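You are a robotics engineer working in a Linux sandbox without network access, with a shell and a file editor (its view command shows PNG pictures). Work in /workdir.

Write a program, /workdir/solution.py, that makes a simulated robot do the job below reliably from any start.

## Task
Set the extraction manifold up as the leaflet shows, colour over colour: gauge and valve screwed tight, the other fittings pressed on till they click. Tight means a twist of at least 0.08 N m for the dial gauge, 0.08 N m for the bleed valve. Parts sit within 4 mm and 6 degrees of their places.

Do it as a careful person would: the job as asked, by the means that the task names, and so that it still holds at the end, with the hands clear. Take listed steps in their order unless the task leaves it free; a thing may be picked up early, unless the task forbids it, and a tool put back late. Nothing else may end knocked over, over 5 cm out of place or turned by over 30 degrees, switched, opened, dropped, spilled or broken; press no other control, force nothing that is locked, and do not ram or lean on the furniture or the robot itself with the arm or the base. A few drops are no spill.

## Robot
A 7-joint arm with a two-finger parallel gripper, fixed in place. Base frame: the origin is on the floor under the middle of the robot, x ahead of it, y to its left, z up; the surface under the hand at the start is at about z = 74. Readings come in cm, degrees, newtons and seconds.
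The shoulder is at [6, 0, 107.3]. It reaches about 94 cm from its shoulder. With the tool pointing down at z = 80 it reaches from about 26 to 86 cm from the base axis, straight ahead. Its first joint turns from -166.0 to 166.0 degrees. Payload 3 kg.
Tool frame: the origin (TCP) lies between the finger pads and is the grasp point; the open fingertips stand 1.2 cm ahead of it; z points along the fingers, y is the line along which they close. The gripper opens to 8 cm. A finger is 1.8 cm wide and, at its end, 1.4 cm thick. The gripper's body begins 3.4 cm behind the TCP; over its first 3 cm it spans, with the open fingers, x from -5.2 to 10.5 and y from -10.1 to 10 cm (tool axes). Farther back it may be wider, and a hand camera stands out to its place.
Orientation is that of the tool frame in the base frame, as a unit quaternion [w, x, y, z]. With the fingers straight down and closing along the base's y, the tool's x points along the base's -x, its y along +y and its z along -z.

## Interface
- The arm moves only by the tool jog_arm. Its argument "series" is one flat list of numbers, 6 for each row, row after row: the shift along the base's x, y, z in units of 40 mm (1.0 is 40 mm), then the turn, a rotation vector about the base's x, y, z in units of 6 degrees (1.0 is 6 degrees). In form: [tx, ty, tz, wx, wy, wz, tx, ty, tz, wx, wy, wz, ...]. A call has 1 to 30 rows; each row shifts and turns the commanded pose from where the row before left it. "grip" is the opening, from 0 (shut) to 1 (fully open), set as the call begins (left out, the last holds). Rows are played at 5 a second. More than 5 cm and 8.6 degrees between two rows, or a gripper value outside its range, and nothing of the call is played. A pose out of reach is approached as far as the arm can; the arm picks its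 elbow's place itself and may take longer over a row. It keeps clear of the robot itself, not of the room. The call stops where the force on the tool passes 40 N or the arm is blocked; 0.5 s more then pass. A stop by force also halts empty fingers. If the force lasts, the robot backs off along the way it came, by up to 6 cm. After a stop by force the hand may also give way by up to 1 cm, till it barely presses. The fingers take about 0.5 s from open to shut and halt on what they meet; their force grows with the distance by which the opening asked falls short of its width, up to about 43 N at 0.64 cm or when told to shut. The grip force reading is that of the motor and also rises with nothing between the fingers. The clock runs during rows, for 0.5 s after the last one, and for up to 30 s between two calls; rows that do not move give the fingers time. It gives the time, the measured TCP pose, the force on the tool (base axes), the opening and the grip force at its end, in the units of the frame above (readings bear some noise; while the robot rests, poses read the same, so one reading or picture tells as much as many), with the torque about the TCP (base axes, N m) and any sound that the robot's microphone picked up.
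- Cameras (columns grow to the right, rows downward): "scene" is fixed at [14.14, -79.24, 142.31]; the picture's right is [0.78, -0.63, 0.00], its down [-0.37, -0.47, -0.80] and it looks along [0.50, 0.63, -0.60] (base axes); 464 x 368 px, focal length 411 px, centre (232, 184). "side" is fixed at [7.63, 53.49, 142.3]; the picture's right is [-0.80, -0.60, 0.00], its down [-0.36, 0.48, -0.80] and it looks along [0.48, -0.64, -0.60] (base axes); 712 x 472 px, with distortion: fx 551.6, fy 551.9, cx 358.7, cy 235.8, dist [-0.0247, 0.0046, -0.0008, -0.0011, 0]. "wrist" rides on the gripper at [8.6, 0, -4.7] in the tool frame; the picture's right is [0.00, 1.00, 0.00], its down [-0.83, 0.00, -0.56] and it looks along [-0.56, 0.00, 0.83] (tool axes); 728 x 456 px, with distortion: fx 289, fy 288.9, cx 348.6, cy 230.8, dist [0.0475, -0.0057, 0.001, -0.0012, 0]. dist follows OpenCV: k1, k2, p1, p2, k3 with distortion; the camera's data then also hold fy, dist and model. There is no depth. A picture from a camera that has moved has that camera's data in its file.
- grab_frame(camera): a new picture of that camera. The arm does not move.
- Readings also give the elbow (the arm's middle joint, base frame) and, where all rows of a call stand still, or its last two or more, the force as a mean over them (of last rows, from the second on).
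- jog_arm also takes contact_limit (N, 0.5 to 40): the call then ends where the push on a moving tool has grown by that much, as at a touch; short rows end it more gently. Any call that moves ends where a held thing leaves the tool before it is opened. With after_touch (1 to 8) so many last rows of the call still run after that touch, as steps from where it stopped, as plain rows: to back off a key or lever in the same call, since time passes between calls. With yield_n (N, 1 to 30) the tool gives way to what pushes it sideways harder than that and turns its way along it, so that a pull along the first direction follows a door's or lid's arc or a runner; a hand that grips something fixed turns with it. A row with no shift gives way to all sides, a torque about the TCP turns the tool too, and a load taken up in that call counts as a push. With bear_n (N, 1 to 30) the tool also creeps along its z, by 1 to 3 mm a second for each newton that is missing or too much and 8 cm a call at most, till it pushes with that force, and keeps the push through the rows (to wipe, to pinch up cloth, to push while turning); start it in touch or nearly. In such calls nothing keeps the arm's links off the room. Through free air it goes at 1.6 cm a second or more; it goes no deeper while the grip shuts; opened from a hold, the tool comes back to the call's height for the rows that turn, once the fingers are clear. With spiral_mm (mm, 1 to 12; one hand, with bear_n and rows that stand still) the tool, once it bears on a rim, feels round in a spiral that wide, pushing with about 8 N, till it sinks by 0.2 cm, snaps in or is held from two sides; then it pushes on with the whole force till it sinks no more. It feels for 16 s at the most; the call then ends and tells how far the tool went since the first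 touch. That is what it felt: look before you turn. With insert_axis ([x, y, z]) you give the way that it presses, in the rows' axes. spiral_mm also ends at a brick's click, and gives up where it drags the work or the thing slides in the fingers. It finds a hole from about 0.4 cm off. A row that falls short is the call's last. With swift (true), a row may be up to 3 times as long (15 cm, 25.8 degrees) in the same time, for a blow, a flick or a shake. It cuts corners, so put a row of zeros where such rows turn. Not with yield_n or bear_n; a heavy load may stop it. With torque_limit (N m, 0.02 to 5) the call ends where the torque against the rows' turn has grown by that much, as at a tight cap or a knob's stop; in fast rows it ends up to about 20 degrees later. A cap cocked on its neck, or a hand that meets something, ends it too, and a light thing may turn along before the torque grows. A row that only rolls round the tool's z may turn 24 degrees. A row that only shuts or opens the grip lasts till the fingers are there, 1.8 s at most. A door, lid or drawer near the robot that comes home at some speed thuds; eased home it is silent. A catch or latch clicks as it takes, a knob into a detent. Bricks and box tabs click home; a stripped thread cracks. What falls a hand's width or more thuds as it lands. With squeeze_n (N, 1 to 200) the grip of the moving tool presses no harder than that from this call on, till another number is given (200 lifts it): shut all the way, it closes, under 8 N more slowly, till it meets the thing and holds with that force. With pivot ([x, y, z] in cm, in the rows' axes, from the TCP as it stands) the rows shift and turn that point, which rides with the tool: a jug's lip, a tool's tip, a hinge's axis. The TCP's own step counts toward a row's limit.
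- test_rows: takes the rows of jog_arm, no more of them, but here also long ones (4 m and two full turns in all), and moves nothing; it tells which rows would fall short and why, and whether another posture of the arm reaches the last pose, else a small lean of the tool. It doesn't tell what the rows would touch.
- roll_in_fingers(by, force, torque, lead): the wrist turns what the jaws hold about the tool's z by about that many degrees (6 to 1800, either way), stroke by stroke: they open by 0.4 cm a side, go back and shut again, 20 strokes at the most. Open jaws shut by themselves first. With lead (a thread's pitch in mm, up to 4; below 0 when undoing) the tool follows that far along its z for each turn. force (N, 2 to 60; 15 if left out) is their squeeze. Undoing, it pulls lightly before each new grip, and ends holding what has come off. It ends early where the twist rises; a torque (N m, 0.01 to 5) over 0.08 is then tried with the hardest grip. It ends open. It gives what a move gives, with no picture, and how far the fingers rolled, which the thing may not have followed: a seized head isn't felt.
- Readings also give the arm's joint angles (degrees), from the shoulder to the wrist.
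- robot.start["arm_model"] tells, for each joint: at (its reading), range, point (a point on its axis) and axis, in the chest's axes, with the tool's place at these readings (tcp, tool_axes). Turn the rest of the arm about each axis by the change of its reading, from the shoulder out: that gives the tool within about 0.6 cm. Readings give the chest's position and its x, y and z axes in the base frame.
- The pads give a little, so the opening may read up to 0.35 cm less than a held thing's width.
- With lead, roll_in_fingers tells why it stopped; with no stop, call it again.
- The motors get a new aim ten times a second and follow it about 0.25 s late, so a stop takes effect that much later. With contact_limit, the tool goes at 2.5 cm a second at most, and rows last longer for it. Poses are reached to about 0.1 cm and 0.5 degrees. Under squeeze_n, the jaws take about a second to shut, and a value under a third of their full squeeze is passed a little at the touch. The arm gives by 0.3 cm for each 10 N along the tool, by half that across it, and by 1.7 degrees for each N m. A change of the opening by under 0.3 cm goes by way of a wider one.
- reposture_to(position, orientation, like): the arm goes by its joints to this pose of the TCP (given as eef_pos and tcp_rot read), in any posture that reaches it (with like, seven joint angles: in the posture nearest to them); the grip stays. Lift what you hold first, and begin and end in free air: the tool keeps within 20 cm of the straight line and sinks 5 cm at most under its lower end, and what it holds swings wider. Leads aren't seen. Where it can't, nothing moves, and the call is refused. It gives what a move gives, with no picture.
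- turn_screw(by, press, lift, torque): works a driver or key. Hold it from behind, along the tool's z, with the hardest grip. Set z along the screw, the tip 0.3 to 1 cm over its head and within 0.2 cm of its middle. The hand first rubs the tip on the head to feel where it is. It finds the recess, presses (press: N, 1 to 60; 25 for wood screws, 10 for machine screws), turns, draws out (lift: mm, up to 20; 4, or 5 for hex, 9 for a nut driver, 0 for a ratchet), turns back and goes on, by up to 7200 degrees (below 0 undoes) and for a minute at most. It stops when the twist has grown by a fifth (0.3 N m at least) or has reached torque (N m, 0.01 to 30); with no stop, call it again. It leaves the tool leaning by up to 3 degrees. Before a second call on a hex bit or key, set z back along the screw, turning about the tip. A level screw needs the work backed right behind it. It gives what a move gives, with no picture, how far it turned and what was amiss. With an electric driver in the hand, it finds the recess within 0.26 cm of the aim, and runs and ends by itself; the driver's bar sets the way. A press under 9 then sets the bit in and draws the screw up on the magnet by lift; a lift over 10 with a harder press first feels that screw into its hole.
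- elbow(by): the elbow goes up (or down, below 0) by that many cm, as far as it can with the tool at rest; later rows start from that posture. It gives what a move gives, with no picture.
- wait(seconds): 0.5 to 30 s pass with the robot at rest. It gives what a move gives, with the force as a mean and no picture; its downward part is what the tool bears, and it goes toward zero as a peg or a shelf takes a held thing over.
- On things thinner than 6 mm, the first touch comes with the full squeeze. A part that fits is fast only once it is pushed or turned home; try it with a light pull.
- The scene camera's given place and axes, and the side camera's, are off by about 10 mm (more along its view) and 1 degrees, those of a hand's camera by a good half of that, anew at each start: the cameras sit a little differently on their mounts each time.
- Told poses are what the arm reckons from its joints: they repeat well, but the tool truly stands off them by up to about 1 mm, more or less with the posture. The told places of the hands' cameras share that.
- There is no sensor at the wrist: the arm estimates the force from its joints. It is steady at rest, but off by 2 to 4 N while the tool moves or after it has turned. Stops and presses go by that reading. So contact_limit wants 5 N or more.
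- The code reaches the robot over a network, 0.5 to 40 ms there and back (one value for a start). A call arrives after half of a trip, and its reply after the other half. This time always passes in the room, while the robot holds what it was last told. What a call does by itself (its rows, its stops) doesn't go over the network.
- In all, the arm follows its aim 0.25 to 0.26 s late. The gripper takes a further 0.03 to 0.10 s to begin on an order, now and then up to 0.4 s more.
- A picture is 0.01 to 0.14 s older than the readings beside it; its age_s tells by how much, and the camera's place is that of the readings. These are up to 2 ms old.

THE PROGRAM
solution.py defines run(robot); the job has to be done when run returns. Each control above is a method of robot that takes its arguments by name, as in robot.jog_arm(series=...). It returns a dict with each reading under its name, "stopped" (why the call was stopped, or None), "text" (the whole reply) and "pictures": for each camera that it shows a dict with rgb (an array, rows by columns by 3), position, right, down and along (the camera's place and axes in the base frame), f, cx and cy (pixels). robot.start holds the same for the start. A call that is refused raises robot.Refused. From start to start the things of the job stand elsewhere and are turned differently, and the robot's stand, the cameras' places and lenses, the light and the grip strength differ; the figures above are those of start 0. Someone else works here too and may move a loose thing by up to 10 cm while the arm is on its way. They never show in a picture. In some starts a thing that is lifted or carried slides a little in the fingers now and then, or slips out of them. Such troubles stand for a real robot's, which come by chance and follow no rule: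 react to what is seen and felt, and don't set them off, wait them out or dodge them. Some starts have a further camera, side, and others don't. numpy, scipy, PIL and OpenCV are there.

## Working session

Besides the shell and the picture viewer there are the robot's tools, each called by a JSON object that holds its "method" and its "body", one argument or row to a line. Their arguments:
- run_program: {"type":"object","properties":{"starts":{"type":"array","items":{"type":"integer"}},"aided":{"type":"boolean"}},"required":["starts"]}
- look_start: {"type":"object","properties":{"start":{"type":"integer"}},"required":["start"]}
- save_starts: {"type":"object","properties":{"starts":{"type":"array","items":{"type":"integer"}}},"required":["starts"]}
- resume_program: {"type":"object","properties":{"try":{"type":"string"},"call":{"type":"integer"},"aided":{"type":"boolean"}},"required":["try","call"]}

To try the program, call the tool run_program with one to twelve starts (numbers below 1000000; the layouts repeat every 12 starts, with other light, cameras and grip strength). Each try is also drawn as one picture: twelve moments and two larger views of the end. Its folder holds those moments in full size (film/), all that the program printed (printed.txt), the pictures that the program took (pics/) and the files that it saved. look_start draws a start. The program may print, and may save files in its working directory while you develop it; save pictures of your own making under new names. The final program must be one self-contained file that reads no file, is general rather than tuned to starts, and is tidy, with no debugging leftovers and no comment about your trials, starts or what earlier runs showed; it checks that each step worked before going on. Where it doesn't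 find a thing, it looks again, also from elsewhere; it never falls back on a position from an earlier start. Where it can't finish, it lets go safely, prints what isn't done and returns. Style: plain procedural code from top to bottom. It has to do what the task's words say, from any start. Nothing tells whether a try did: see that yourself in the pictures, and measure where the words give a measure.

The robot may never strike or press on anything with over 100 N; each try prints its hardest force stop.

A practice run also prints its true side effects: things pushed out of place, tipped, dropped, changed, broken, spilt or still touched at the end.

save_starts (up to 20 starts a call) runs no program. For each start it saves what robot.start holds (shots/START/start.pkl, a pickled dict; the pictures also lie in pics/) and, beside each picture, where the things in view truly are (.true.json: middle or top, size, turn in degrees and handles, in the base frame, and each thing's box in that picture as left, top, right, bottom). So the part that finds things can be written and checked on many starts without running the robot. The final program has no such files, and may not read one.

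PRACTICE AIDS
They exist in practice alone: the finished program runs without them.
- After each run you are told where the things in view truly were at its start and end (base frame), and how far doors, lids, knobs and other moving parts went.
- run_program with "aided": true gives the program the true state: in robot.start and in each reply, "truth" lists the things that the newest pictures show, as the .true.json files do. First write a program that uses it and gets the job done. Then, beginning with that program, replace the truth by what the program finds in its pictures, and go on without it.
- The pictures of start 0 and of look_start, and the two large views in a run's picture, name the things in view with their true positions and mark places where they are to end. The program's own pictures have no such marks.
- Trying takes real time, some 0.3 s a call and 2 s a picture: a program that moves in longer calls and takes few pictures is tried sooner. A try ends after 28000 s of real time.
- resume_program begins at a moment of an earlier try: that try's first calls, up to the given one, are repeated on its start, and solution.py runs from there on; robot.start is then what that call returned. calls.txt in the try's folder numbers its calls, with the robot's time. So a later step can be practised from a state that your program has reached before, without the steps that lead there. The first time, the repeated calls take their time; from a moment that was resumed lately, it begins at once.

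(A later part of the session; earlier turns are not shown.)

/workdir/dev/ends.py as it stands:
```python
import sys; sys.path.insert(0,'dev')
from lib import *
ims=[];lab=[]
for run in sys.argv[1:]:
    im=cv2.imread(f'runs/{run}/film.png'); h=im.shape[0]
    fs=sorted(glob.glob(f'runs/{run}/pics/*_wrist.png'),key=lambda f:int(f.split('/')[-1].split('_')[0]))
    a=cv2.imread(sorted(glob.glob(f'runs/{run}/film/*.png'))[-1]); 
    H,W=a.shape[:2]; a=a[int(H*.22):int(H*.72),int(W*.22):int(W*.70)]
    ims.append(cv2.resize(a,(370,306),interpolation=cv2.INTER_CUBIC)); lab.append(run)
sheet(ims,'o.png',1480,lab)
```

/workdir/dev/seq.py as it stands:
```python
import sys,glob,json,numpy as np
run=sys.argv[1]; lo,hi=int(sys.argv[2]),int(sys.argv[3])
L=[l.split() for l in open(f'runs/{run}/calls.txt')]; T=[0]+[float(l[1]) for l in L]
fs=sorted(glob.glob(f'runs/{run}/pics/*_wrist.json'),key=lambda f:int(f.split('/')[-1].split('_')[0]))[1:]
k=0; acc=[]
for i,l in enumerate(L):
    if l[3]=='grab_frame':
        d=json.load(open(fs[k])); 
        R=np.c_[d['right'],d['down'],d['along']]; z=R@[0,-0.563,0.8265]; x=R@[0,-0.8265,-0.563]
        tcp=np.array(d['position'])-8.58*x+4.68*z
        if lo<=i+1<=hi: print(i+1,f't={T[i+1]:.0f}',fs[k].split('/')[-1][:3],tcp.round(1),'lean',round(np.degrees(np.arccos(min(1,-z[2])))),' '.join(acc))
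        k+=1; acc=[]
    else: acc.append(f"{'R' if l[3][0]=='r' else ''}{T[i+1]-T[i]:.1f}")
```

{"method": "run_program", "body": {
  "starts": [2004,2005,2006,2007,2008,2009,2010,2011,2012,2013,2014,2015]
}}

```text
start 2004: the program ran to its end; ended at 852 s after 456 calls; force stops 0; side effects: none; picture: runs/049_start2004/film.png
truly, at the start (base frame, cm): manifold tank middle [61.6, -10.0, 79.7], turned -110.0 degrees; collection rack middle [69.9, 18.8, 78.9], turned -88.0 degrees; tank gasket middle [56.4, 15.0, 74.5], turned -99.0 degrees; manifold lid middle [70.5, -36.2, 77.0], turned -108.0 degrees; red banded tube middle [85.6, 14.4, 78.9], turned -101.0 degrees; yellow banded tube middle [87.2, 23.1, 78.9], turned -101.0 degrees; green banded tube middle [84.8, 10.1, 78.9], turned -101.0 degrees; blue banded tube middle [86.4, 18.8, 78.9], turned -101.0 degrees; dial gauge middle [55.3, -33.6, 77.1], turned -113.0 degrees; bleed valve middle [52.3, -40.8, 76.9], turned -113.0 degrees; hose nipple middle [50.6, -44.8, 77.4], turned -113.0 degrees; port stopper middle [43.9, -46.8, 76.5], turned -113.0 degrees; port stopper middle [48.9, -48.9, 76.5], turned -113.0 degrees; red stopcock middle [48.6, -34.5, 77.2], turned -113.0 degrees; yellow stopcock middle [45.2, -42.6, 77.2], turned -113.0 degrees; green stopcock middle [50.3, -30.4, 77.2], turned -113.0 degrees
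truly, at the end (base frame, cm): manifold tank middle [61.6, -10.0, 79.7], turned -110.0 degrees; collection rack middle [61.7, -10.1, 79.9], turned -110.0 degrees; tank gasket middle [61.7, -10.0, 85.3], turned -110.0 degrees; manifold lid middle [61.7, -10.1, 86.3], turned -110.0 degrees; red banded tube middle [61.5, -5.0, 79.7], turned -109.0 degrees; yellow banded tube middle [60.4, -8.0, 79.7], turned -110.0 degrees; green banded tube middle [59.3, -10.8, 79.7], turned -92.0 degrees; blue banded tube middle [58.3, -13.9, 79.7], turned -110.0 degrees; dial gauge middle [66.8, -4.3, 89.0], turned -104.0 degrees; bleed valve middle [63.2, -14.2, 88.8], turned -101.0 degrees; hose nipple middle [61.5, -18.9, 89.3], turned -110.0 degrees; port stopper middle [62.5, -1.9, 88.4], turned 160.0 degrees; port stopper middle [57.1, -16.9, 88.4], turned -110.0 degrees; red stopcock middle [61.0, -4.7, 89.1], turned -109.0 degrees; yellow stopcock middle [59.9, -7.8, 89.1], turned -110.0 degrees; green stopcock middle [58.9, -10.8, 89.1], turned -110.0 degrees

start 2005: the program ran to its end; ended at 909 s after 510 calls; force stops 0; side effects: none; picture: runs/049_start2005/film.png
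truly, at the start (base frame, cm): manifold tank middle [54.4, -11.4, 79.7], turned -95.0 degrees; collection rack middle [69.3, 13.5, 78.9], turned -90.0 degrees; tank gasket middle [47.6, 17.5, 74.5], turned -102.0 degrees; manifold lid middle [69.1, -39.1, 77.0], turned -96.0 degrees; red banded tube middle [85.1, 14.2, 78.9], turned -95.0 degrees; yellow banded tube middle [85.9, 23.0, 78.9], turned -95.0 degrees; green banded tube middle [84.7, 9.8, 78.9], turned -95.0 degrees; blue banded tube middle [85.5, 18.6, 78.9], turned -95.0 degrees; dial gauge middle [58.0, -30.1, 77.1], turned -101.0 degrees; bleed valve middle [56.5, -37.8, 76.9], turned -101.0 degrees; hose nipple middle [55.7, -42.1, 77.4], turned -101.0 degrees; port stopper middle [49.5, -45.4, 76.5], turned -101.0 degrees; port stopper middle [54.8, -46.4, 76.5], turned -101.0 degrees; red stopcock middle [51.6, -32.4, 77.2], turned -101.0 degrees; yellow stopcock middle [49.9, -41.0, 77.2], turned -101.0 degrees; green stopcock middle [52.4, -28.1, 77.2], turned -101.0 degrees
truly, at the end (base frame, cm): manifold tank middle [54.4, -11.4, 79.7], turned -95.0 degrees; collection rack middle [54.5, -11.3, 79.9], turned -96.0 degrees; tank gasket middle [54.4, -11.4, 85.3], turned -96.0 degrees; manifold lid middle [54.5, -11.3, 86.3], turned -95.0 degrees; red banded tube middle [53.0, -6.4, 79.7], turned -95.0 degrees; yellow banded tube middle [52.7, -9.5, 79.7], turned -96.0 degrees; green banded tube middle [52.4, -12.7, 79.7], turned -95.0 degrees; blue banded tube middle [52.0, -15.9, 79.7], turned -98.0 degrees; dial gauge middle [58.0, -4.4, 89.0], turned -180.0 degrees; bleed valve middle [57.0, -15.0, 88.8], turned -96.0 degrees; hose nipple middle [56.5, -19.9, 89.3], turned -95.0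 degrees; port stopper middle [53.3, -3.2, 88.4], turned 174.0 degrees; port stopper middle [51.8, -19.1, 88.4], turned -95.0 degrees; red stopcock middle [52.6, -6.3, 89.1], turned -96.0 degrees; yellow stopcock middle [52.2, -9.5, 89.1], turned -96.0 degrees; green stopcock middle [51.9, -12.7, 89.1], turned -96.0 degrees
Trouble: the fingers did not get round the blue tube.
Trouble: the fingers did not get round the blue tube.
Trouble: the fingers did not get round the blue tube.
Trouble: the fingers did not get round the yellow tube.
Trouble: the fingers did not get round the yellow tube.
Trouble: the fingers did not get round the yellow tube.

start 2006: the program ran to its end; ended at 844 s after 453 calls; force stops 0; side effects: none; picture: runs/049_start2006/film.png
truly, at the start (base frame, cm): manifold tank middle [59.5, -10.9, 79.7], turned -74.0 degrees; collection rack middle [69.1, 14.8, 78.9], turned -90.0 degrees; tank gasket middle [55.0, 19.0, 74.5], turned -102.0 degrees; manifold lid middle [70.9, -38.9, 77.0], turned -94.0 degrees; red banded tube middle [83.9, 11.1, 78.9], turned -84.0 degrees; yellow banded tube middle [83.0, 19.9, 78.9], turned -84.0 degrees; green banded tube middle [84.3, 6.7, 78.9], turned -84.0 degrees; blue banded tube middle [83.4, 15.5, 78.9], turned -84.0 degrees; dial gauge middle [49.2, -28.7, 77.1], turned -71.0 degrees; bleed valve middle [51.7, -36.1, 76.9], turned -71.0 degrees; hose nipple middle [53.1, -40.2, 77.4], turned -71.0 degrees; port stopper middle [49.4, -46.1, 76.5], turned -71.0 degrees; port stopper middle [54.5, -44.4, 76.5], turned -71.0 degrees; red stopcock middle [44.8, -33.8, 77.2], turned -71.0 degrees; yellow stopcock middle [47.6, -42.1, 77.2], turned -71.0 degrees; green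 stopcock middle [43.4, -29.6, 77.2], turned -71.0 degrees
truly, at the end (base frame, cm): manifold tank middle [59.5, -10.9, 79.7], turned -74.0 degrees; collection rack middle [59.5, -10.8, 79.9], turned -74.0 degrees; tank gasket middle [59.6, -10.9, 85.3], turned -74.0 degrees; manifold lid middle [59.6, -11.0, 86.3], turned -74.0 degrees; red banded tube middle [56.3, -6.8, 79.7], turned -73.0 degrees; yellow banded tube middle [57.2, -9.8, 79.7], turned -74.0 degrees; green banded tube middle [58.1, -12.8, 79.7], turned -32.0 degrees; blue banded tube middle [59.0, -16.0, 79.7], turned -73.0 degrees; dial gauge middle [60.2, -3.3, 89.0], turned -67.0 degrees; bleed valve middle [63.2, -13.5, 88.8], turned -68.0 degrees; hose nipple middle [64.6, -18.3, 89.3], turned -74.0 degrees; port stopper middle [55.4, -3.8, 88.4], turned -164.0 degrees; port stopper middle [59.9, -19.2, 88.4], turned 16.0 degrees; red stopcock middle [55.9, -7.0, 89.1], turned -74.0 degrees; yellow stopcock middle [56.8, -10.1, 89.1], turned -74.0 degrees; green stopcock middle [57.7, -13.2, 89.1], turned -74.0 degrees

start 2007: the program ran to its end; ended at 877 s after 479 calls; force stops 0; side effects: none; picture: runs/049_start2007/film.png
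truly, at the start (base frame, cm): manifold tank middle [59.6, -10.2, 79.7], turned -94.0 degrees; collection rack middle [68.4, 15.3, 78.9], turned -88.0 degrees; tank gasket middle [43.1, 10.3, 74.5], turned -94.0 degrees; manifold lid middle [67.9, -38.8, 77.0], turned -114.0 degrees; red banded tube middle [86.0, 16.8, 78.9], turned -71.0 degrees; yellow banded tube middle [83.1, 25.1, 78.9], turned -71.0 degrees; green banded tube middle [87.5, 12.7, 78.9], turned -71.0 degrees; blue banded tube middle [84.5, 21.0, 78.9], turned -71.0 degrees; dial gauge middle [52.6, -28.2, 77.1], turned -102.0 degrees; bleed valve middle [50.9, -35.8, 76.9], turned -102.0 degrees; hose nipple middle [50.0, -40.1, 77.4], turned -102.0 degrees; port stopper middle [43.8, -43.3, 76.5], turned -102.0 degrees; port stopper middle [49.0, -44.4, 76.5], turned -102.0 degrees; red stopcock middle [46.2, -30.3, 77.2], turned -102.0 degrees; yellow stopcock middle [44.3, -38.9, 77.2], turned -102.0 degrees; green stopcock middle [47.1, -26.0, 77.2], turned -102.0 degrees
truly, at the end (base frame, cm): manifold tank middle [59.7, -10.2, 79.7], turned -94.0 degrees; collection rack middle [59.8, -10.1, 79.9], turned -94.0 degrees; tank gasket middle [59.7, -10.2, 85.3], turned -94.0 degrees; manifold lid middle [59.7, -10.1, 86.3], turned -94.0 degrees; red banded tube middle [58.2, -5.2, 79.7], turned -94.0 degrees; yellow banded tube middle [57.9, -8.3, 79.7], turned -94.0 degrees; green banded tube middle [57.7, -11.5, 79.7], turned -93.0 degrees; blue banded tube middle [57.4, -14.7, 79.7], turned -94.0 degrees; dial gauge middle [63.0, -3.1, 89.0], turned -176.0 degrees; bleed valve middle [62.2, -13.7, 88.8], turned -86.0 degrees; hose nipple middle [61.8, -18.7, 89.3], turned -94.0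 degrees; port stopper middle [58.3, -2.0, 88.4], turned 176.0 degrees; port stopper middle [57.1, -17.9, 88.4], turned -4.0 degrees; red stopcock middle [57.6, -5.1, 89.1], turned -94.0 degrees; yellow stopcock middle [57.4, -8.3, 89.1], turned -95.0 degrees; green stopcock middle [57.1, -11.5, 89.1], turned -94.0 degrees
Trouble: the lid is nowhere to be seen.

start 2008: the program ran to its end; ended at 873 s after 466 calls; force stops 0; side effects: none; picture: runs/049_start2008/film.png
truly, at the start (base frame, cm): manifold tank middle [56.8, -9.4, 79.7], turned -70.0 degrees; collection rack middle [68.5, 17.8, 78.9], turned -93.0 degrees; tank gasket middle [52.9, 16.8, 74.5], turned -73.0 degrees; manifold lid middle [69.6, -37.5, 77.0], turned -117.0 degrees; red banded tube middle [86.1, 16.2, 78.9], turned -77.0 degrees; yellow banded tube middle [84.1, 24.8, 78.9], turned -77.0 degrees; green banded tube middle [87.1, 11.9, 78.9], turned -77.0 degrees; blue banded tube middle [85.1, 20.5, 78.9], turned -77.0 degrees; dial gauge middle [54.9, -29.9, 77.1], turned -103.0 degrees; bleed valve middle [53.1, -37.5, 76.9], turned -103.0 degrees; hose nipple middle [52.1, -41.8, 77.4], turned -103.0 degrees; port stopper middle [45.8, -44.8, 76.5], turned -103.0 degrees; port stopper middle [51.1, -46.1, 76.5], turned -103.0 degrees; red stopcock middle [48.5, -31.9, 77.2], turned -103.0 degrees; yellow stopcock middle [46.4, -40.5, 77.2], turned -103.0 degrees; green stopcock middle [49.5, -27.6, 77.2], turned -103.0 degrees
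truly, at the end (base frame, cm): manifold tank middle [56.8, -9.4, 79.7], turned -70.0 degrees; collection rack middle [56.8, -9.3, 79.9], turned -70.0 degrees; tank gasket middle [56.8, -9.5, 85.3], turned -70.0 degrees; manifold lid middle [56.8, -9.5, 86.3], turned -70.0 degrees; red banded tube middle [53.3, -5.5, 79.7], turned -71.0 degrees; yellow banded tube middle [54.4, -8.4, 79.7], turned -70.0 degrees; green banded tube middle [55.5, -11.4, 79.7], turned -71.0 degrees; blue banded tube middle [56.6, -14.4, 79.7], turned -70.0 degrees; dial gauge middle [57.0, -1.8, 89.0], turned -152.0 degrees; bleed valve middle [60.5, -11.7, 88.8], turned 174.0 degrees; hose nipple middle [62.2, -16.4, 89.3], turned -71.0 degrees; port stopper middle [52.2, -2.6, 88.4], turned -160.0 degrees; port stopper middle [57.6, -17.7, 88.4], turned -70.0 degrees; red stopcock middle [52.9, -5.8, 89.1], turned -70.0 degrees; yellow stopcock middle [53.9, -8.8, 89.1], turned -70.0 degrees; green stopcock middle [55.0, -11.8, 89.1], turned -71.0 degrees

start 2009: the program ran to its end; ended at 876 s after 474 calls; force stops 1, the hardest at 40 N; side effects: none; picture: runs/049_start2009/film.png
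truly, at the start (base frame, cm): manifold tank middle [58.1, -11.5, 79.7], turned -109.0 degrees; collection rack middle [69.1, 16.0, 78.9], turned -100.0 degrees; tank gasket middle [44.4, 15.9, 74.5], turned -84.0 degrees; manifold lid middle [71.4, -38.7, 77.0], turned -92.0 degrees; red banded tube middle [86.0, 13.3, 78.9], turned -77.0 degrees; yellow banded tube middle [84.0, 21.8, 78.9], turned -77.0 degrees; green banded tube middle [87.0, 9.0, 78.9], turned -77.0 degrees; blue banded tube middle [85.0, 17.6, 78.9], turned -77.0 degrees; dial gauge middle [58.3, -31.2, 77.1], turned -111.0 degrees; bleed valve middle [55.5, -38.5, 76.9], turned -111.0 degrees; hose nipple middle [53.9, -42.6, 77.4], turned -111.0 degrees; port stopper middle [47.2, -44.7, 76.5], turned -111.0 degrees; port stopper middle [52.3, -46.7, 76.5], turned -111.0 degrees; red stopcock middle [51.7, -32.3, 77.2], turned -111.0 degrees; yellow stopcock middle [48.5, -40.5, 77.2], turned -111.0 degrees; green stopcock middle [53.3, -28.2, 77.2], turned -111.0 degrees
truly, at the end (base frame, cm): manifold tank middle [58.2, -11.5, 79.7], turned -109.0 degrees; collection rack middle [58.3, -11.4, 79.9], turned -109.0 degrees; tank gasket middle [58.2, -11.5, 85.3], turned -109.0 degrees; manifold lid middle [58.2, -11.6, 86.3], turned -109.0 degrees; red banded tube middle [58.0, -6.3, 79.7], turned -109.0 degrees; yellow banded tube middle [57.0, -9.3, 79.7], turned -109.0 degrees; green banded tube middle [55.9, -12.2, 79.7], turned -127.0 degrees; blue banded tube middle [54.9, -15.3, 79.7], turned -110.0 degrees; dial gauge middle [63.2, -5.7, 89.0], turned 168.0 degrees; bleed valve middle [59.7, -15.7, 88.8], turned -100.0 degrees; hose nipple middle [58.1, -20.5, 89.3], turned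 -109.0 degrees; port stopper middle [58.9, -3.4, 88.4], turned 161.0 degrees; port stopper middle [53.7, -18.5, 88.4], turned -109.0 degrees; red stopcock middle [57.4, -6.3, 89.1], turned -109.0 degrees; yellow stopcock middle [56.4, -9.3, 89.1], turned -109.0 degrees; green stopcock middle [55.3, -12.3, 89.1], turned -109.0 degrees
Trouble: the fingers did not get round the gasket.

start 2010: the program ran to its end; ended at 833 s after 457 calls; force stops 0; side effects: none; picture: runs/049_start2010/film.png
truly, at the start (base frame, cm): manifold tank middle [56.7, -11.1, 79.7], turned -62.0 degrees; collection rack middle [67.9, 16.5, 78.9], turned -90.0 degrees; tank gasket middle [50.4, 18.9, 74.5], turned -90.0 degrees; manifold lid middle [74.3, -34.6, 77.0], turned -89.0 degrees; red banded tube middle [85.2, 16.8, 78.9], turned -80.0 degrees; yellow banded tube middle [83.7, 25.5, 78.9], turned -80.0 degrees; green banded tube middle [86.0, 12.5, 78.9], turned -80.0 degrees; blue banded tube middle [84.5, 21.1, 78.9], turned -80.0 degrees; dial gauge middle [59.4, -32.6, 77.1], turned -89.0 degrees; bleed valve middle [59.6, -40.4, 76.9], turned -89.0 degrees; hose nipple middle [59.7, -44.8, 77.4], turned -89.0 degrees; port stopper middle [54.3, -49.3, 76.5], turned -89.0 degrees; port stopper middle [59.7, -49.2, 76.5], turned -89.0 degrees; red stopcock middle [53.7, -36.1, 77.2], turned -89.0 degrees; yellow stopcock middle [53.8, -44.9, 77.2], turned -89.0 degrees; green stopcock middle [53.6, -31.7, 77.2], turned -89.0 degrees
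truly, at the end (base frame, cm): manifold tank middle [56.7, -11.1, 79.7], turned -62.0 degrees; collection rack middle [56.6, -11.0, 79.9], turned -62.0 degrees; tank gasket middle [56.8, -11.0, 85.3], turned -62.0 degrees; manifold lid middle [56.7, -11.1, 86.3], turned -62.0 degrees; red banded tube middle [52.6, -7.8, 79.7], turned -61.0 degrees; yellow banded tube middle [54.1, -10.6, 79.7], turned -62.0 degrees; green banded tube middle [55.6, -13.3, 79.7], turned -19.0 degrees; blue banded tube middle [57.1, -16.2, 79.7], turned -63.0 degrees; dial gauge middle [55.8, -3.4, 89.0], turned -144.0 degrees; bleed valve middle [60.7, -12.8, 88.8], turned -55.0 degrees; hose nipple middle [63.1, -17.2, 89.3], turned -62.0 degrees; port stopper middle [51.1, -5.0, 88.4], turned -152.0 degrees; port stopper middle [58.7, -19.1, 88.4], turned 28.0 degrees; red stopcock middle [52.3, -8.0, 89.1], turned -62.0 degrees; yellow stopcock middle [53.8, -10.8, 89.1], turned -62.0 degrees; green stopcock middle [55.3, -13.7, 89.1], turned -62.0 degrees

start 2011: the program ran to its end; ended at 946 s after 488 calls; force stops 0; side effects: none; picture: runs/049_start2011/film.png
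truly, at the start (base frame, cm): manifold tank middle [55.8, -10.0, 79.7], turned -110.0 degrees; collection rack middle [69.5, 16.3, 78.9], turned -82.0 degrees; tank gasket middle [56.7, 14.4, 74.5], turned -92.0 degrees; manifold lid middle [71.9, -28.9, 77.0], turned -92.0 degrees; red banded tube middle [85.0, 15.0, 78.9], turned -97.0 degrees; yellow banded tube middle [86.1, 23.8, 78.9], turned -97.0 degrees; green banded tube middle [84.5, 10.7, 78.9], turned -97.0 degrees; blue banded tube middle [85.6, 19.4, 78.9], turned -97.0 degrees; dial gauge middle [54.5, -31.8, 77.1], turned -88.0 degrees; bleed valve middle [54.7, -39.6, 76.9], turned -88.0 degrees; hose nipple middle [54.9, -44.0, 77.4], turned -88.0 degrees; port stopper middle [49.6, -48.6, 76.5], turned -88.0 degrees; port stopper middle [55.0, -48.4, 76.5], turned -88.0 degrees; red stopcock middle [48.8, -35.4, 77.2], turned -88.0 degrees; yellow stopcock middle [49.0, -44.2, 77.2], turned -88.0 degrees; green stopcock middle [48.6, -31.0, 77.2], turned -88.0 degrees
truly, at the end (base frame, cm): manifold tank middle [50.5, -9.6, 79.7], turned -116.0 degrees; collection rack middle [50.6, -9.5, 79.9], turned -116.0 degrees; tank gasket middle [50.6, -9.7, 85.3], turned -116.0 degrees; manifold lid middle [50.6, -9.7, 86.3], turned -116.0 degrees; red banded tube middle [50.8, -4.4, 79.7], turned -98.0 degrees; yellow banded tube middle [49.5, -7.2, 79.7], turned -104.0 degrees; green banded tube middle [48.2, -10.0, 79.7], turned -75.0 degrees; blue banded tube middle [46.7, -13.0, 79.7], turned -131.0 degrees; dial gauge middle [56.2, -4.4, 89.0], turned 162.0 degrees; bleed valve middle [51.7, -13.9, 88.8], turned -108.0 degrees; hose nipple middle [49.5, -18.5, 89.3], turned -116.0 degrees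; port stopper middle [52.2, -1.6, 88.4], turned 160.0 degrees; port stopper middle [45.3, -16.0, 88.4], turned -25.0 degrees; red stopcock middle [50.5, -4.3, 89.1], turned -116.0 degrees; yellow stopcock middle [49.1, -7.2, 89.1], turned -115.0 degrees; green stopcock middle [47.7, -10.1, 89.1], turned -116.0 degrees
Trouble: the rack slipped out of the fingers.

start 2012: the program ran to its end; ended at 850 s after 455 calls; force stops 0; side effects: none; picture: runs/049_start2012/film.png
truly, at the start (base frame, cm): manifold tank middle [61.6, -10.0, 79.7], turned -63.0 degrees; collection rack middle [68.3, 14.1, 78.9], turned -86.0 degrees; tank gasket middle [55.1, 18.2, 74.5], turned -85.0 degrees; manifold lid middle [64.9, -38.9, 77.0], turned -92.0 degrees; red banded tube middle [86.8, 12.6, 78.9], turned -78.0 degrees; yellow banded tube middle [84.9, 21.2, 78.9], turned -78.0 degrees; green banded tube middle [87.7, 8.3, 78.9], turned -78.0 degrees; blue banded tube middle [85.8, 16.9, 78.9], turned -78.0 degrees; dial gauge middle [49.4, -27.2, 77.1], turned -81.0 degrees; bleed valve middle [50.5, -34.9, 76.9], turned -81.0 degrees; hose nipple middle [51.2, -39.3, 77.4], turned -81.0 degrees; port stopper middle [46.5, -44.4, 76.5], turned -81.0 degrees; port stopper middle [51.8, -43.6, 76.5], turned -81.0 degrees; red stopcock middle [44.1, -31.4, 77.2], turned -81.0 degrees; yellow stopcock middle [45.4, -40.1, 77.2], turned -81.0 degrees; green stopcock middle [43.5, -27.1, 77.2], turned -81.0 degrees
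truly, at the end (base frame, cm): manifold tank middle [61.6, -10.0, 79.7], turned -63.0 degrees; collection rack middle [61.7, -9.8, 79.9], turned -63.0 degrees; tank gasket middle [61.7, -10.0, 85.3], turned -63.0 degrees; manifold lid middle [61.7, -9.9, 86.3], turned -63.0 degrees; red banded tube middle [57.8, -6.5, 79.7], turned -63.0 degrees; yellow banded tube middle [59.2, -9.3, 79.7], turned -63.0 degrees; green banded tube middle [60.7, -12.1, 79.7], turned -63.0 degrees; blue banded tube middle [62.1, -14.9, 79.7], turned -63.0 degrees; dial gauge middle [60.8, -2.3, 89.0], turned -56.0 degrees; bleed valve middle [65.7, -11.7, 88.8], turned -56.0 degrees; hose nipple middle [68.0, -16.1, 89.3], turned -63.0 degrees; port stopper middle [56.2, -3.8, 88.4], turned -153.0 degrees; port stopper middle [63.6, -18.0, 88.4], turned -63.0 degrees; red stopcock middle [57.3, -6.8, 89.1], turned -62.0 degrees; yellow stopcock middle [58.8, -9.6, 89.1], turned -62.0 degrees; green stopcock middle [60.3, -12.5, 89.1], turned -62.0 degrees

start 2013: the program ran to its end; ended at 865 s after 457 calls; force stops 0; side effects: none; picture: runs/049_start2013/film.png
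truly, at the start (base frame, cm): manifold tank middle [55.7, -9.8, 79.7], turned -94.0 degrees; collection rack middle [69.9, 9.8, 78.9], turned -90.0 degrees; tank gasket middle [55.3, 15.7, 74.5], turned -88.0 degrees; manifold lid middle [64.8, -39.4, 77.0], turned -86.0 degrees; red banded tube middle [84.1, 15.5, 78.9], turned -88.0 degrees; yellow banded tube middle [83.8, 24.3, 78.9], turned -88.0 degrees; green banded tube middle [84.3, 11.1, 78.9], turned -88.0 degrees; blue banded tube middle [84.0, 19.9, 78.9], turned -88.0 degrees; dial gauge middle [53.6, -27.7, 77.1], turned -108.0 degrees; bleed valve middle [51.1, -35.1, 76.9], turned -108.0 degrees; hose nipple middle [49.8, -39.3, 77.4], turned -108.0 degrees; port stopper middle [43.3, -41.8, 76.5], turned -108.0 degrees; port stopper middle [48.4, -43.5, 76.5], turned -108.0 degrees; red stopcock middle [47.0, -29.1, 77.2], turned -108.0 degrees; yellow stopcock middle [44.2, -37.5, 77.2], turned -108.0 degrees; green stopcock middle [48.4, -25.0, 77.2], turned -108.0 degrees
truly, at the end (base frame, cm): manifold tank middle [55.7, -9.8, 79.7], turned -94.0 degrees; collection rack middle [55.8, -9.7, 79.9], turned -94.0 degrees; tank gasket middle [55.8, -9.8, 85.3], turned -94.0 degrees; manifold lid middle [55.7, -9.8, 86.3], turned -94.0 degrees; red banded tube middle [54.2, -4.9, 79.7], turned -105.0 degrees; yellow banded tube middle [54.0, -7.9, 79.7], turned -95.0 degrees; green banded tube middle [53.7, -11.1, 79.7], turned -77.0 degrees; blue banded tube middle [53.5, -14.3, 79.7], turned -94.0 degrees; dial gauge middle [59.0, -2.8, 89.0], turned -176.0 degrees; bleed valve middle [58.3, -13.4, 88.8], turned -100.0 degrees; hose nipple middle [57.9, -18.4, 89.3], turned -94.0 degrees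; port stopper middle [54.3, -1.7, 88.4], turned 176.0 degrees; port stopper middle [53.1, -17.6, 88.4], turned -94.0 degrees; red stopcock middle [53.6, -4.8, 89.1], turned -94.0 degrees; yellow stopcock middle [53.4, -8.0, 89.1], turned -94.0 degrees; green stopcock middle [53.2, -11.2, 89.1], turned -94.0 degrees

start 2014: the program ran to its end; ended at 848 s after 454 calls; force stops 0; side effects: none; picture: runs/049_start2014/film.png
truly, at the start (base frame, cm): manifold tank middle [61.6, -9.6, 79.7], turned -100.0 degrees; collection rack middle [69.9, 13.5, 78.9], turned -91.0 degrees; tank gasket middle [53.9, 15.4, 74.5], turned -92.0 degrees; manifold lid middle [70.2, -35.1, 77.0], turned -85.0 degrees; red banded tube middle [85.3, 12.7, 78.9], turned -118.0 degrees; yellow banded tube middle [89.5, 20.4, 78.9], turned -118.0 degrees; green banded tube middle [83.3, 8.8, 78.9], turned -118.0 degrees; blue banded tube middle [87.4, 16.5, 78.9], turned -118.0 degrees; dial gauge middle [43.5, -16.0, 77.1], turned -68.0 degrees; bleed valve middle [46.5, -23.2, 76.9], turned -68.0 degrees; hose nipple middle [48.2, -27.3, 77.4], turned -68.0 degrees; port stopper middle [44.9, -33.4, 76.5], turned -68.0 degrees; port stopper middle [49.9, -31.3, 76.5], turned -68.0 degrees; red stopcock middle [39.4, -21.4, 77.2], turned -68.0 degrees; yellow stopcock middle [42.8, -29.5, 77.2], turned -68.0 degrees; green stopcock middle [37.8, -17.3, 77.2], turned -68.0 degrees
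truly, at the end (base frame, cm): manifold tank middle [61.6, -9.6, 79.7], turned -100.0 degrees; collection rack middle [61.8, -9.5, 79.9], turned -99.0 degrees; tank gasket middle [61.7, -9.6, 85.3], turned -100.0 degrees; manifold lid middle [61.7, -9.7, 86.3], turned -99.0 degrees; red banded tube middle [60.6, -4.5, 79.7], turned -99.0 degrees; yellow banded tube middle [60.1, -7.7, 79.7], turned -139.0 degrees; green banded tube middle [59.6, -10.7, 79.7], turned -100.0 degrees; blue banded tube middle [59.0, -13.9, 79.7], turned -118.0 degrees; dial gauge middle [65.6, -3.1, 89.0], turned -92.0 degrees; bleed valve middle [63.9, -13.5, 88.8], turned -88.0 degrees; hose nipple middle [63.1, -18.5, 89.3], turned -99.0 degrees; port stopper middle [61.0, -1.5, 88.4], turned 171.0 degrees; port stopper middle [58.4, -17.3, 88.4], turned -9.0 degrees; red stopcock middle [60.1, -4.6, 89.1], turned -99.0 degrees; yellow stopcock middle [59.5, -7.7, 89.1], turned -99.0 degrees; green stopcock middle [59.0, -10.9, 89.1], turned -99.0 degrees

start 2015: the program ran to its end; ended at 855 s after 453 calls; force stops 0; side effects: none; picture: runs/049_start2015/film.png
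truly, at the start (base frame, cm): manifold tank middle [62.4, -9.1, 79.7], turned -111.0 degrees; collection rack middle [71.7, 16.8, 78.9], turned -94.0 degrees; tank gasket middle [57.6, 15.9, 74.5], turned -86.0 degrees; manifold lid middle [62.3, -40.3, 77.0], turned -98.0 degrees; red banded tube middle [87.8, 15.3, 78.9], turned -80.0 degrees; yellow banded tube middle [86.3, 24.0, 78.9], turned -80.0 degrees; green banded tube middle [88.6, 11.0, 78.9], turned -80.0 degrees; blue banded tube middle [87.0, 19.6, 78.9], turned -80.0 degrees; dial gauge middle [48.0, -25.0, 77.1], turned -97.0 degrees; bleed valve middle [47.1, -32.7, 76.9], turned -97.0 degrees; hose nipple middle [46.5, -37.1, 77.4], turned -97.0 degrees; port stopper middle [40.7, -40.8, 76.5], turned -97.0 degrees; port stopper middle [46.0, -41.5, 76.5], turned -97.0 degrees; red stopcock middle [41.8, -27.7, 77.2], turned -97.0 degrees; yellow stopcock middle [40.8, -36.4, 77.2], turned -97.0 degrees; green stopcock middle [42.3, -23.3, 77.2], turned -97.0 degrees
truly, at the end (base frame, cm): manifold tank middle [62.4, -9.1, 79.7], turned -111.0 degrees; collection rack middle [62.6, -9.1, 79.9], turned -111.0 degrees; tank gasket middle [62.5, -9.1, 85.3], turned -111.0 degrees; manifold lid middle [62.5, -9.2, 86.3], turned -111.0 degrees; red banded tube middle [62.5, -4.0, 79.7], turned -110.0 degrees; yellow banded tube middle [61.4, -6.8, 79.7], turned -111.0 degrees; green banded tube middle [60.2, -9.7, 79.7], turned -129.0 degrees; blue banded tube middle [59.0, -12.9, 79.7], turned -109.0 degrees; dial gauge middle [67.7, -3.5, 89.0], turned 165.0 degrees; bleed valve middle [63.8, -13.4, 88.8], turned -103.0 degrees; hose nipple middle [62.0, -18.1, 89.3], turned -112.0 degrees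; port stopper middle [63.5, -1.0, 88.4], turned 158.0 degrees; port stopper middle [57.7, -15.9, 88.4], turned -21.0 degrees; red stopcock middle [62.0, -3.9, 89.1], turned -112.0 degrees; yellow stopcock middle [60.8, -6.8, 89.1], turned -111.0 degrees; green stopcock middle [59.6, -9.8, 89.1], turned -112.0 degrees
```

```bash
cd /workdir && for s in 2004 2005 2006 2007 2008 2009 2010 2011 2012 2013 2014 2015; do echo "== $s"; python3 dev/ev.py 049_start$s 190 22; done; python3 dev/ends.py $(ls runs | grep ^049)
```

```text
== 2004
[151|226] stays fit gasket 0.29 d [-0.15 0.04 -0.04 0.01 -0.03 0.21]  <lid>
[151|226] stays fit gasket 0.09 d [ 0.45 -0.09 -0.05 -0.01 -0.01 1.36]  <lid>
[151|226] stays fit gasket 0.10 d [ 0.26 -0.04 -0.05 -0.01 0. 1.33]  <lid>
[151|226] search_bench gasket <lid>
[422|796] * hold [-0. -0.3 0. -3.2 0. 0. ]  <green cartridge>
== 2005
[92|141] ! pick blue tube the fingers did not get round the blue tube <blue tube>
[99|148] ! pick blue tube the fingers did not get round the blue tube <blue tube>
[106|156] ! pick blue tube the fingers did not get round the blue tube <blue tube>
[135|192] ! pick yellow tube the fingers did not get round the yellow tube <yellow tube>
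[142|198] ! pick yellow tube the fingers did not get round the yellow tube <yellow tube>
[149|206] ! pick yellow tube the fingers did not get round the yellow tube <yellow tube>
[246|440] still_ther fit valve 0.43 d [ 0. -0.04 -0. -0.35 0.04 -0. ]  <valve>
[447|809] stays fit lid 0.00 d [0. 0. 0. 0. 0. 0.]  <yellow cartridge>
[447|809] search_bench lid <yellow cartridge>
[476|854] picked w 1.43 heading -21 slant 0 lean 0 room -0.44 [90. 0.3] <green cartridge>
[481|863] * hold [-0. -0.3 0. -3.3 0. 0. ]  <green cartridge>
== 2006
[219|484] still_ther fit nipple 0.33 d [-0.01 -0. 0. 0. -0.03 0. ]  <nipple>
== 2007
[403|766] stays fit lid 0.00 d [0. 0. 0. 0. 0. 0.]  <yellow cartridge>
[403|766] search_bench lid <yellow cartridge>
[426|804] * hold [ 0. 0. -0.7 -0. 0. 0. ]  <green cartridge>
[429|808] stays fit lid 0.00 d [0. 0. 0. 0. 0. 0.]  <green cartridge>
[429|808] search_bench lid <green cartridge>
[441|815] ! search_bench lid the lid is nowhere to be seen <green cartridge>
[444|817] stays fit lid 0.00 d [0. 0. 0. 0. 0. 0.]  <green cartridge>
[444|817] search_bench lid <green cartridge>
== 2008
[220|505] still_ther fit nipple 0.31 d [ 0.01 -0. -0. 0. 0.03 0. ]  <nipple>
[402|768] stays fit lid 0.00 d [0. 0. 0. 0. 0. 0.]  <yellow cartridge>
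[402|768] search_bench lid <yellow cartridge>
== 2009
[75|114] picked w 1.51 heading 27 slant 7 lean 7 room -0.86 [-20. 0.3] <green tube>
[84|127] sink 4.32 lateral [0.05 0.02] <green tube>
[138|203] jog_arm stopped in row 5: the force on the tool passed its limit at 40 N (the readings are from after the stop); the commanded pose is now the measured one [] F [-0.7, 0.3, -0.3] w <gasket>
[138|203] ! pick gasket the fingers did not get round the gasket <gasket>
[143|213] stays fit gasket 0.00 d [0. 0. 0. 0. 0. 0.]  <gasket>
[143|213] search_bench gasket <gasket>
== 2010
[129|194] stays fit gasket 0.28 d [-0.16 -0.72 -0.01 -0. -0.01 9.53]  <gasket>
[129|194] search_bench gasket <gasket>
[428|784] * hold [-0. -0.3 0. -3.3 0. 0. ]  <green cartridge>
== 2011
[35|61] jog_arm stopped in row 7: the held thing left the tool; the commanded pose is now the measured one [] F [0.2, -4.4, 2.1] w 0.0 [] <rack>
[35|61] * width 0.97 -> 0.0 <rack>
[35|61] ! bring rack the rack slipped out of the fingers <rack>
[35|61] * find_stray rack <rack>
[41|73] * likeliest [72.9 17.6 78.9] tilt 0 bear -68 sup 1.0 true cpu 18.8 <rack>
[114|198] * width 1.56 -> 1.48 <blue tube>
[115|198] * width 1.48 -> None <blue tube>
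[117|201] * width 1.48 -> None <blue tube>
[238|554] still_ther fit nipple 0.34 d [-0. 0. 0. -0. -0. -0.]  <nipple>
[401|795] * hold [-0.2 -0.2 0. -2.4 2. 0. ]  <red cartridge>
[418|821] * hold [ 0.5 -0.6 0.1 -6.4 -5.3 -0. ]  <yellow cartridge>
[440|856] * hold [-0. -0.3 0. -3.3 0. 0. ]  <green cartridge>
[440|856] picked w 1.44 heading -23 slant 0 lean 0 room -1.77 [90. 0.3] <green cartridge>
[455|878] still_ther fit blue cartridge 0.20 d [ 0.39 0.39 0. -1.18 1.83 0. ]  <blue cartridge>
[457|885] still_ther fit blue cartridge 0.05 d [ 0.24 0.28 0. -1.38 -0.48 0.01]  <blue cartridge>
[457|885] * find_stray blue cartridge <blue cartridge>
[467|903] * likeliest [80.4 15.2 78.2] tilt 15 bear -51 sup 1.0 true cpu 4.9 <blue cartridge>
..17 lines
== 2012
[220|489] still_ther fit nipple 0.37 d [ 0. -0. -0. 0. 0.01 0. ]  <nipple>
== 2013
[75|125] * width 1.49 -> None <green tube>
[78|129] * width 1.49 -> None <green tube>
[80|133] * width 1.49 -> None <green tube>
[196|303] sink 0.35 lateral [-0.11 -0.02] <gauge>
[337|683] picked w 2.26 heading 99 slant 14 lean 14 room -0.4 [0. 0.19] <green stopcock>
== 2014

== 2015
[76|123] * width 1.55 -> 1.48 <green tube>
[77|123] * width 1.48 -> None <green tube>
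[79|127] * width 1.48 -> None <green tube>
[219|498] still_ther fit nipple 0.38 d [ 0.01 -0. -0. 0. 0.05 -0. ]  <nipple>
```

View /workdir/o.png

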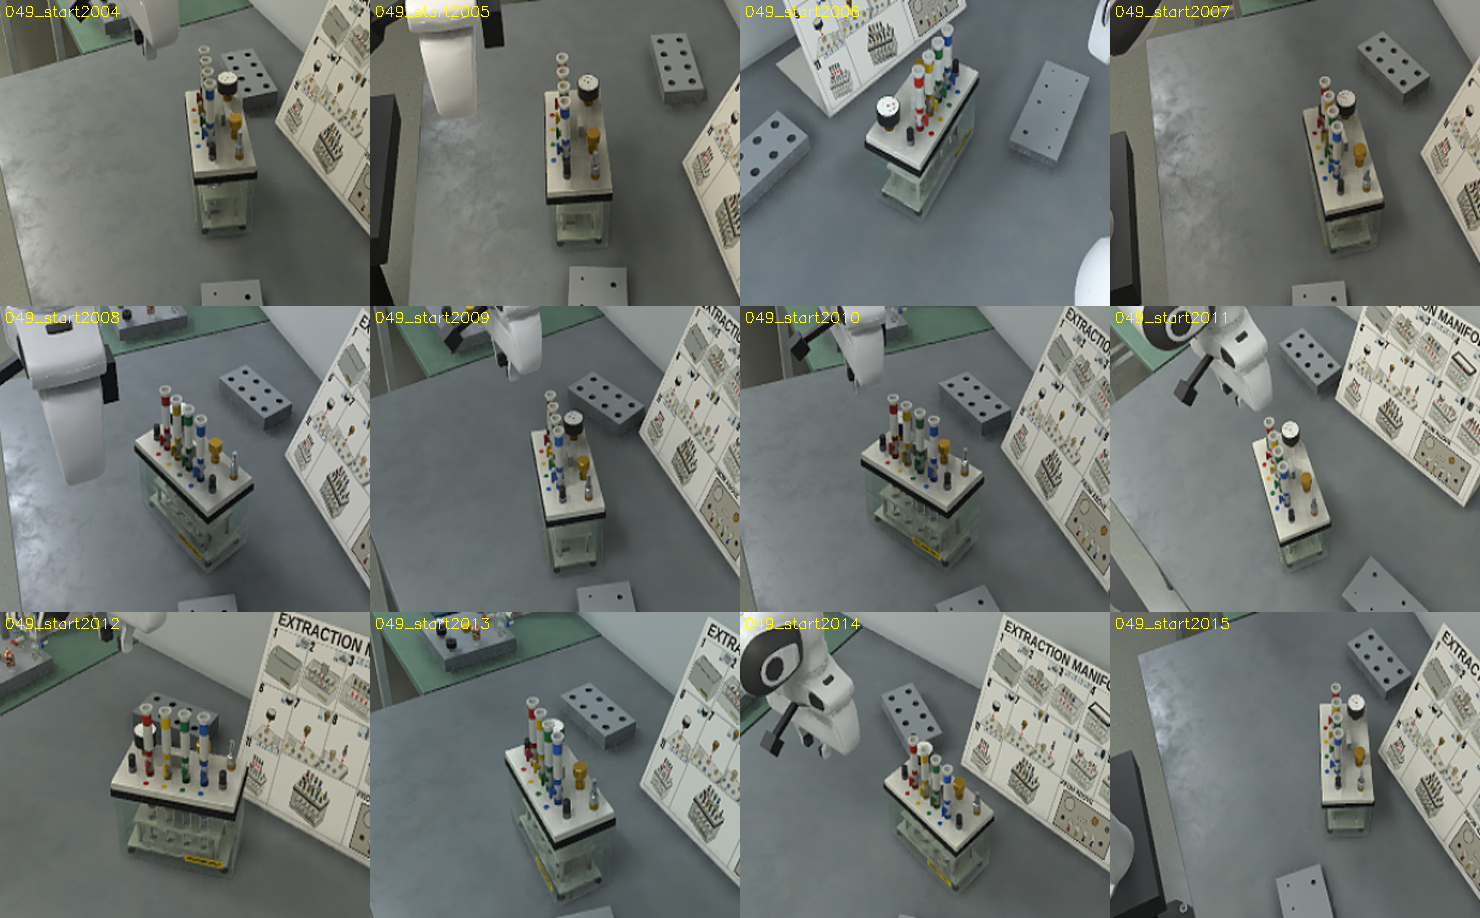

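```bash
cd /workdir && python3 dev/seq.py 049_start2007 396 446 | cut -c1-170; sed -n '/^\[39[6-9]/,/^\[446/p' runs/049_start2007/log.txt | cut -c1-150
```

```text
400 t=763 446 [80.  19.2 83.2] lean 0 1.4 2.2 1.1 1.1
403 t=766 450 [ 79.9  19.2 104.6] lean 0 1.3 1.8
405 t=768 452 [ 79.9  19.  105.2] lean 0 1.3
407 t=772 454 [ 46.1 -23.9 105.4] lean 0 4.5
410 t=780 457 [57.9 -8.1 97.9] lean 0 4.3 3.7
416 t=787 463 [ 57.8  -8.2 100.4] lean 0 1.4 2.3 0.9 1.1 1.4
419 t=791 466 [ 78.5  23.5 101.1] lean 0 1.1 2.7
421 t=799 468 [78.7 23.4 84.7] lean 0 7.5
426 t=804 473 [78.6 23.5 83.2] lean 0 1.4 2.1 1.1 1.2
429 t=808 477 [ 78.6  23.3 101. ] lean 0 1.5 1.5
431 t=809 479 [ 78.6  23.2 101.6] lean 0 1.2
433 t=810 481 [ 78.5  23.1 102.2] lean 1 1.1
435 t=811 483 [ 78.5  23.1 102.7] lean 0 1.2
437 t=812 485 [ 78.5  23.  103.2] lean 0 1.2
439 t=813 487 [ 78.4  23.  103.6] lean 0 1.2
441 t=815 489 [ 78.4  22.9 104.1] lean 1 1.2
444 t=817 492 [ 78.3  22.8 105. ] lean 1 1.2 0.8
446 t=818 494 [ 78.3  22.7 105.6] lean 1 1.2
```

```bash
cd /workdir && diff src_v5/f_arm.py src/f_arm.py; sed -n '426,434p' runs/049_start2007/calls.txt | cut -c1-600; grep -n "" runs/049_start2007/log.txt | sed -n '/\[41[6-9]|/,/\[44[6-9]|/p' | cut -c1-160 | head -30
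```

```text
146a147,150
> def above_all(tool):
>     return raised(tool, max(0, aloft(tool)[2, 3] - tool[2, 3]))
> 
> 
153c157
<     """Goes to the target over the top of everything."""
---
>     """Goes to the target over the top of everything. A new opening of the fingers waits till they are up."""
161c165,167
<     move(*[start] * int(start[2, 3] > arm.aim[2, 3] + 0.1), *[halfway] * int(abs(swing) > 130), end, **options)
---
>     if options and start[2, 3] > arm.aim[2, 3] + 0.1:
>         move(start)
>     move(*[start] * int(start[2, 3] > arm.aim[2, 3] + 0.3), *[halfway] * int(abs(swing) > 130), end, **options)
426 804.5 s grab_frame
427 806.0 s jog_arm
428 807.5 s jog_arm
429 807.5 s grab_frame
430 808.7 s jog_arm
431 808.7 s grab_frame
432 809.8 s jog_arm
433 809.8 s grab_frame
434 811.0 s jog_arm
292:[416|787]    in_place fit yellow cartridge 0.94 d [-0.01 -0.02 -0.   -0.12  0.06 -0.  ] 
293:[416|787]    in_place 
294:[416|787] mount green cartridge
295:[419|791]    still_ther fit green cartridge 1.00 d [ 0.14 -0.03 -0.   -0.07  1.29 -0.  ] 
296:[421|799]    still_ther fit green cartridge 1.00 d [-0.14 -0.07  0.02 -0.59  1.25 -0.  ] 
297:[426|804]    g fit green cartridge 0.39 d [-0.02 -0.38 -0.04 -3.83 -0.   -0.  ] 
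298:[426|804]    g fit green cartridge 1.00 d [-0.03 -0.06 -0.17 -0.34 -0.   -0.  ] 
299:[426|804]    g fit green cartridge 1.00 d [-0.03 -0.05  0.33 -0.31 -0.   -0.01] 
300:[426|804]    g fit green cartridge 0.13 d [-0.03 -0.18  0.19 -1.72 -0.   -0.  ] 
301:[426|804]  * hold [ 0.   0.  -0.7 -0.   0.   0. ] 
302:[426|804]    picked w 1.46  heading 3 slant 0 lean 0 room 0.75 [90.   0.3]
303:[429|808]    stays fit lid 0.00 d [0. 0. 0. 0. 0. 0.] 
304:[429|808] search_bench lid
305:[441|815]  ! search_bench lid the lid is nowhere to be seen
306:[444|817]    stays fit lid 0.00 d [0. 0. 0. 0. 0. 0.] 
307:[444|817] search_bench lid
308:[448|822]    search_ben fit lid 0.97 d [-0.02  0.13  0.05 -0.04  0.04 -1.31] 
```

```bash
cd /workdir && grep -c "stays fit lid 0.00" runs/0[23]*/log.txt | grep -v ":0"; echo; python3 dev/seq.py 049_start2008 394 410 | cut -c1-170;  python3 dev/seq.py 049_start2005 440 455 | cut -c1-170; cat dev/seq.py; for r in 034_start55 034_start56 035_start67 035_start68 042_start1075 042_start1076; do python3 dev/seq.py $r 370 460 | awk -F'[][]' '{split($2,a," "); if (a[1]>70 && a[3]>95) print}' | cut -c1-100; echo; done
```

```text
runs/026_start12/log.txt:1
runs/026_start17/log.txt:1
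runs/026_start21/log.txt:1
runs/028_start42/log.txt:1
runs/034_start49/log.txt:1

394 t=760 439 [80.6 18.9 84.7] lean 0 7.6
399 t=766 445 [80.6 18.9 83.2] lean 0 1.4 2.1 1.2 1.1
402 t=768 448 [ 80.6  18.9 102.3] lean 0 1.2 1.7
404 t=770 450 [ 80.5  18.8 102.9] lean 0 1.3
406 t=771 452 [ 80.5  18.7 103.5] lean 0 1.2
408 t=772 454 [ 80.4  18.6 104.2] lean 0 1.3
410 t=773 456 [ 80.4  18.6 104.8] lean 0 1.1
444 t=806 492 [80.7 18.7 83.2] lean 0 1.5 2.1 1.1 1.2
447 t=809 495 [ 80.6  18.7 102.6] lean 0 1.2 1.6
449 t=810 497 [ 80.6  18.7 103.2] lean 0 1.1
451 t=812 499 [ 80.4  18.6 103.8] lean 0 1.1
453 t=813 501 [ 80.4  18.6 104.3] lean 0 1.2
455 t=814 503 [ 80.3  18.4 104.9] lean 0 1.1
import sys,glob,json,numpy as np
run=sys.argv[1]; lo,hi=int(sys.argv[2]),int(sys.argv[3])
L=[l.split() for l in open(f'runs/{run}/calls.txt')]; T=[0]+[float(l[1]) for l in L]
fs=sorted(glob.glob(f'runs/{run}/pics/*_wrist.json'),key=lambda f:int(f.split('/')[-1].split('_')[0]))[1:]
k=0; acc=[]
for i,l in enumerate(L):
    if l[3]=='grab_frame':
        d=json.load(open(fs[k])); 
        R=np.c_[d['right'],d['down'],d['along']]; z=R@[0,-0.563,0.8265]; x=R@[0,-0.8265,-0.563]
        tcp=np.array(d['position'])-8.58*x+4.68*z
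        if lo<=i+1<=hi: print(i+1,f't={T[i+1]:.0f}',fs[k].split('/')[-1][:3],tcp.round(1),'lean',round(np.degrees(np.arccos(min(1,-z[2])))),' '.join(acc))
        k+=1; acc=[]
    else: acc.append(f"{'R' if l[3][0]=='r' else ''}{T[i+1]-T[i]:.1f}")
381 t=742 426 [ 80.8  20.1 101.1] lean 0 3.3 0.9
401 t=775 447 [ 79.9  23.9 101.1] lean 0 3.9
421 t=808 468 [ 80.3  15.6 101.2] lean 0 3.4

382 t=733 427 [ 81.1  16.  101.2] lean 0 3.3
402 t=767 448 [ 80.3  20.3 101.3] lean 0 4.3
422 t=802 469 [ 82.2  11.6 101.2] lean 0 4.3

381 t=757 426 [ 80.8  19.9 101.1] lean 0 4.9 0.9
401 t=791 447 [ 80.3  23.9 101.1] lean 0 3.6
422 t=825 469 [ 80.3  15.1 101.2] lean 0 3.4 0.9

382 t=741 429 [ 81.1  16.  101.1] lean 0 3.5
402 t=776 450 [ 80.2  20.3 101.1] lean 0 4.6
422 t=812 471 [ 81.9  11.6 101.1] lean 0 4.6
```

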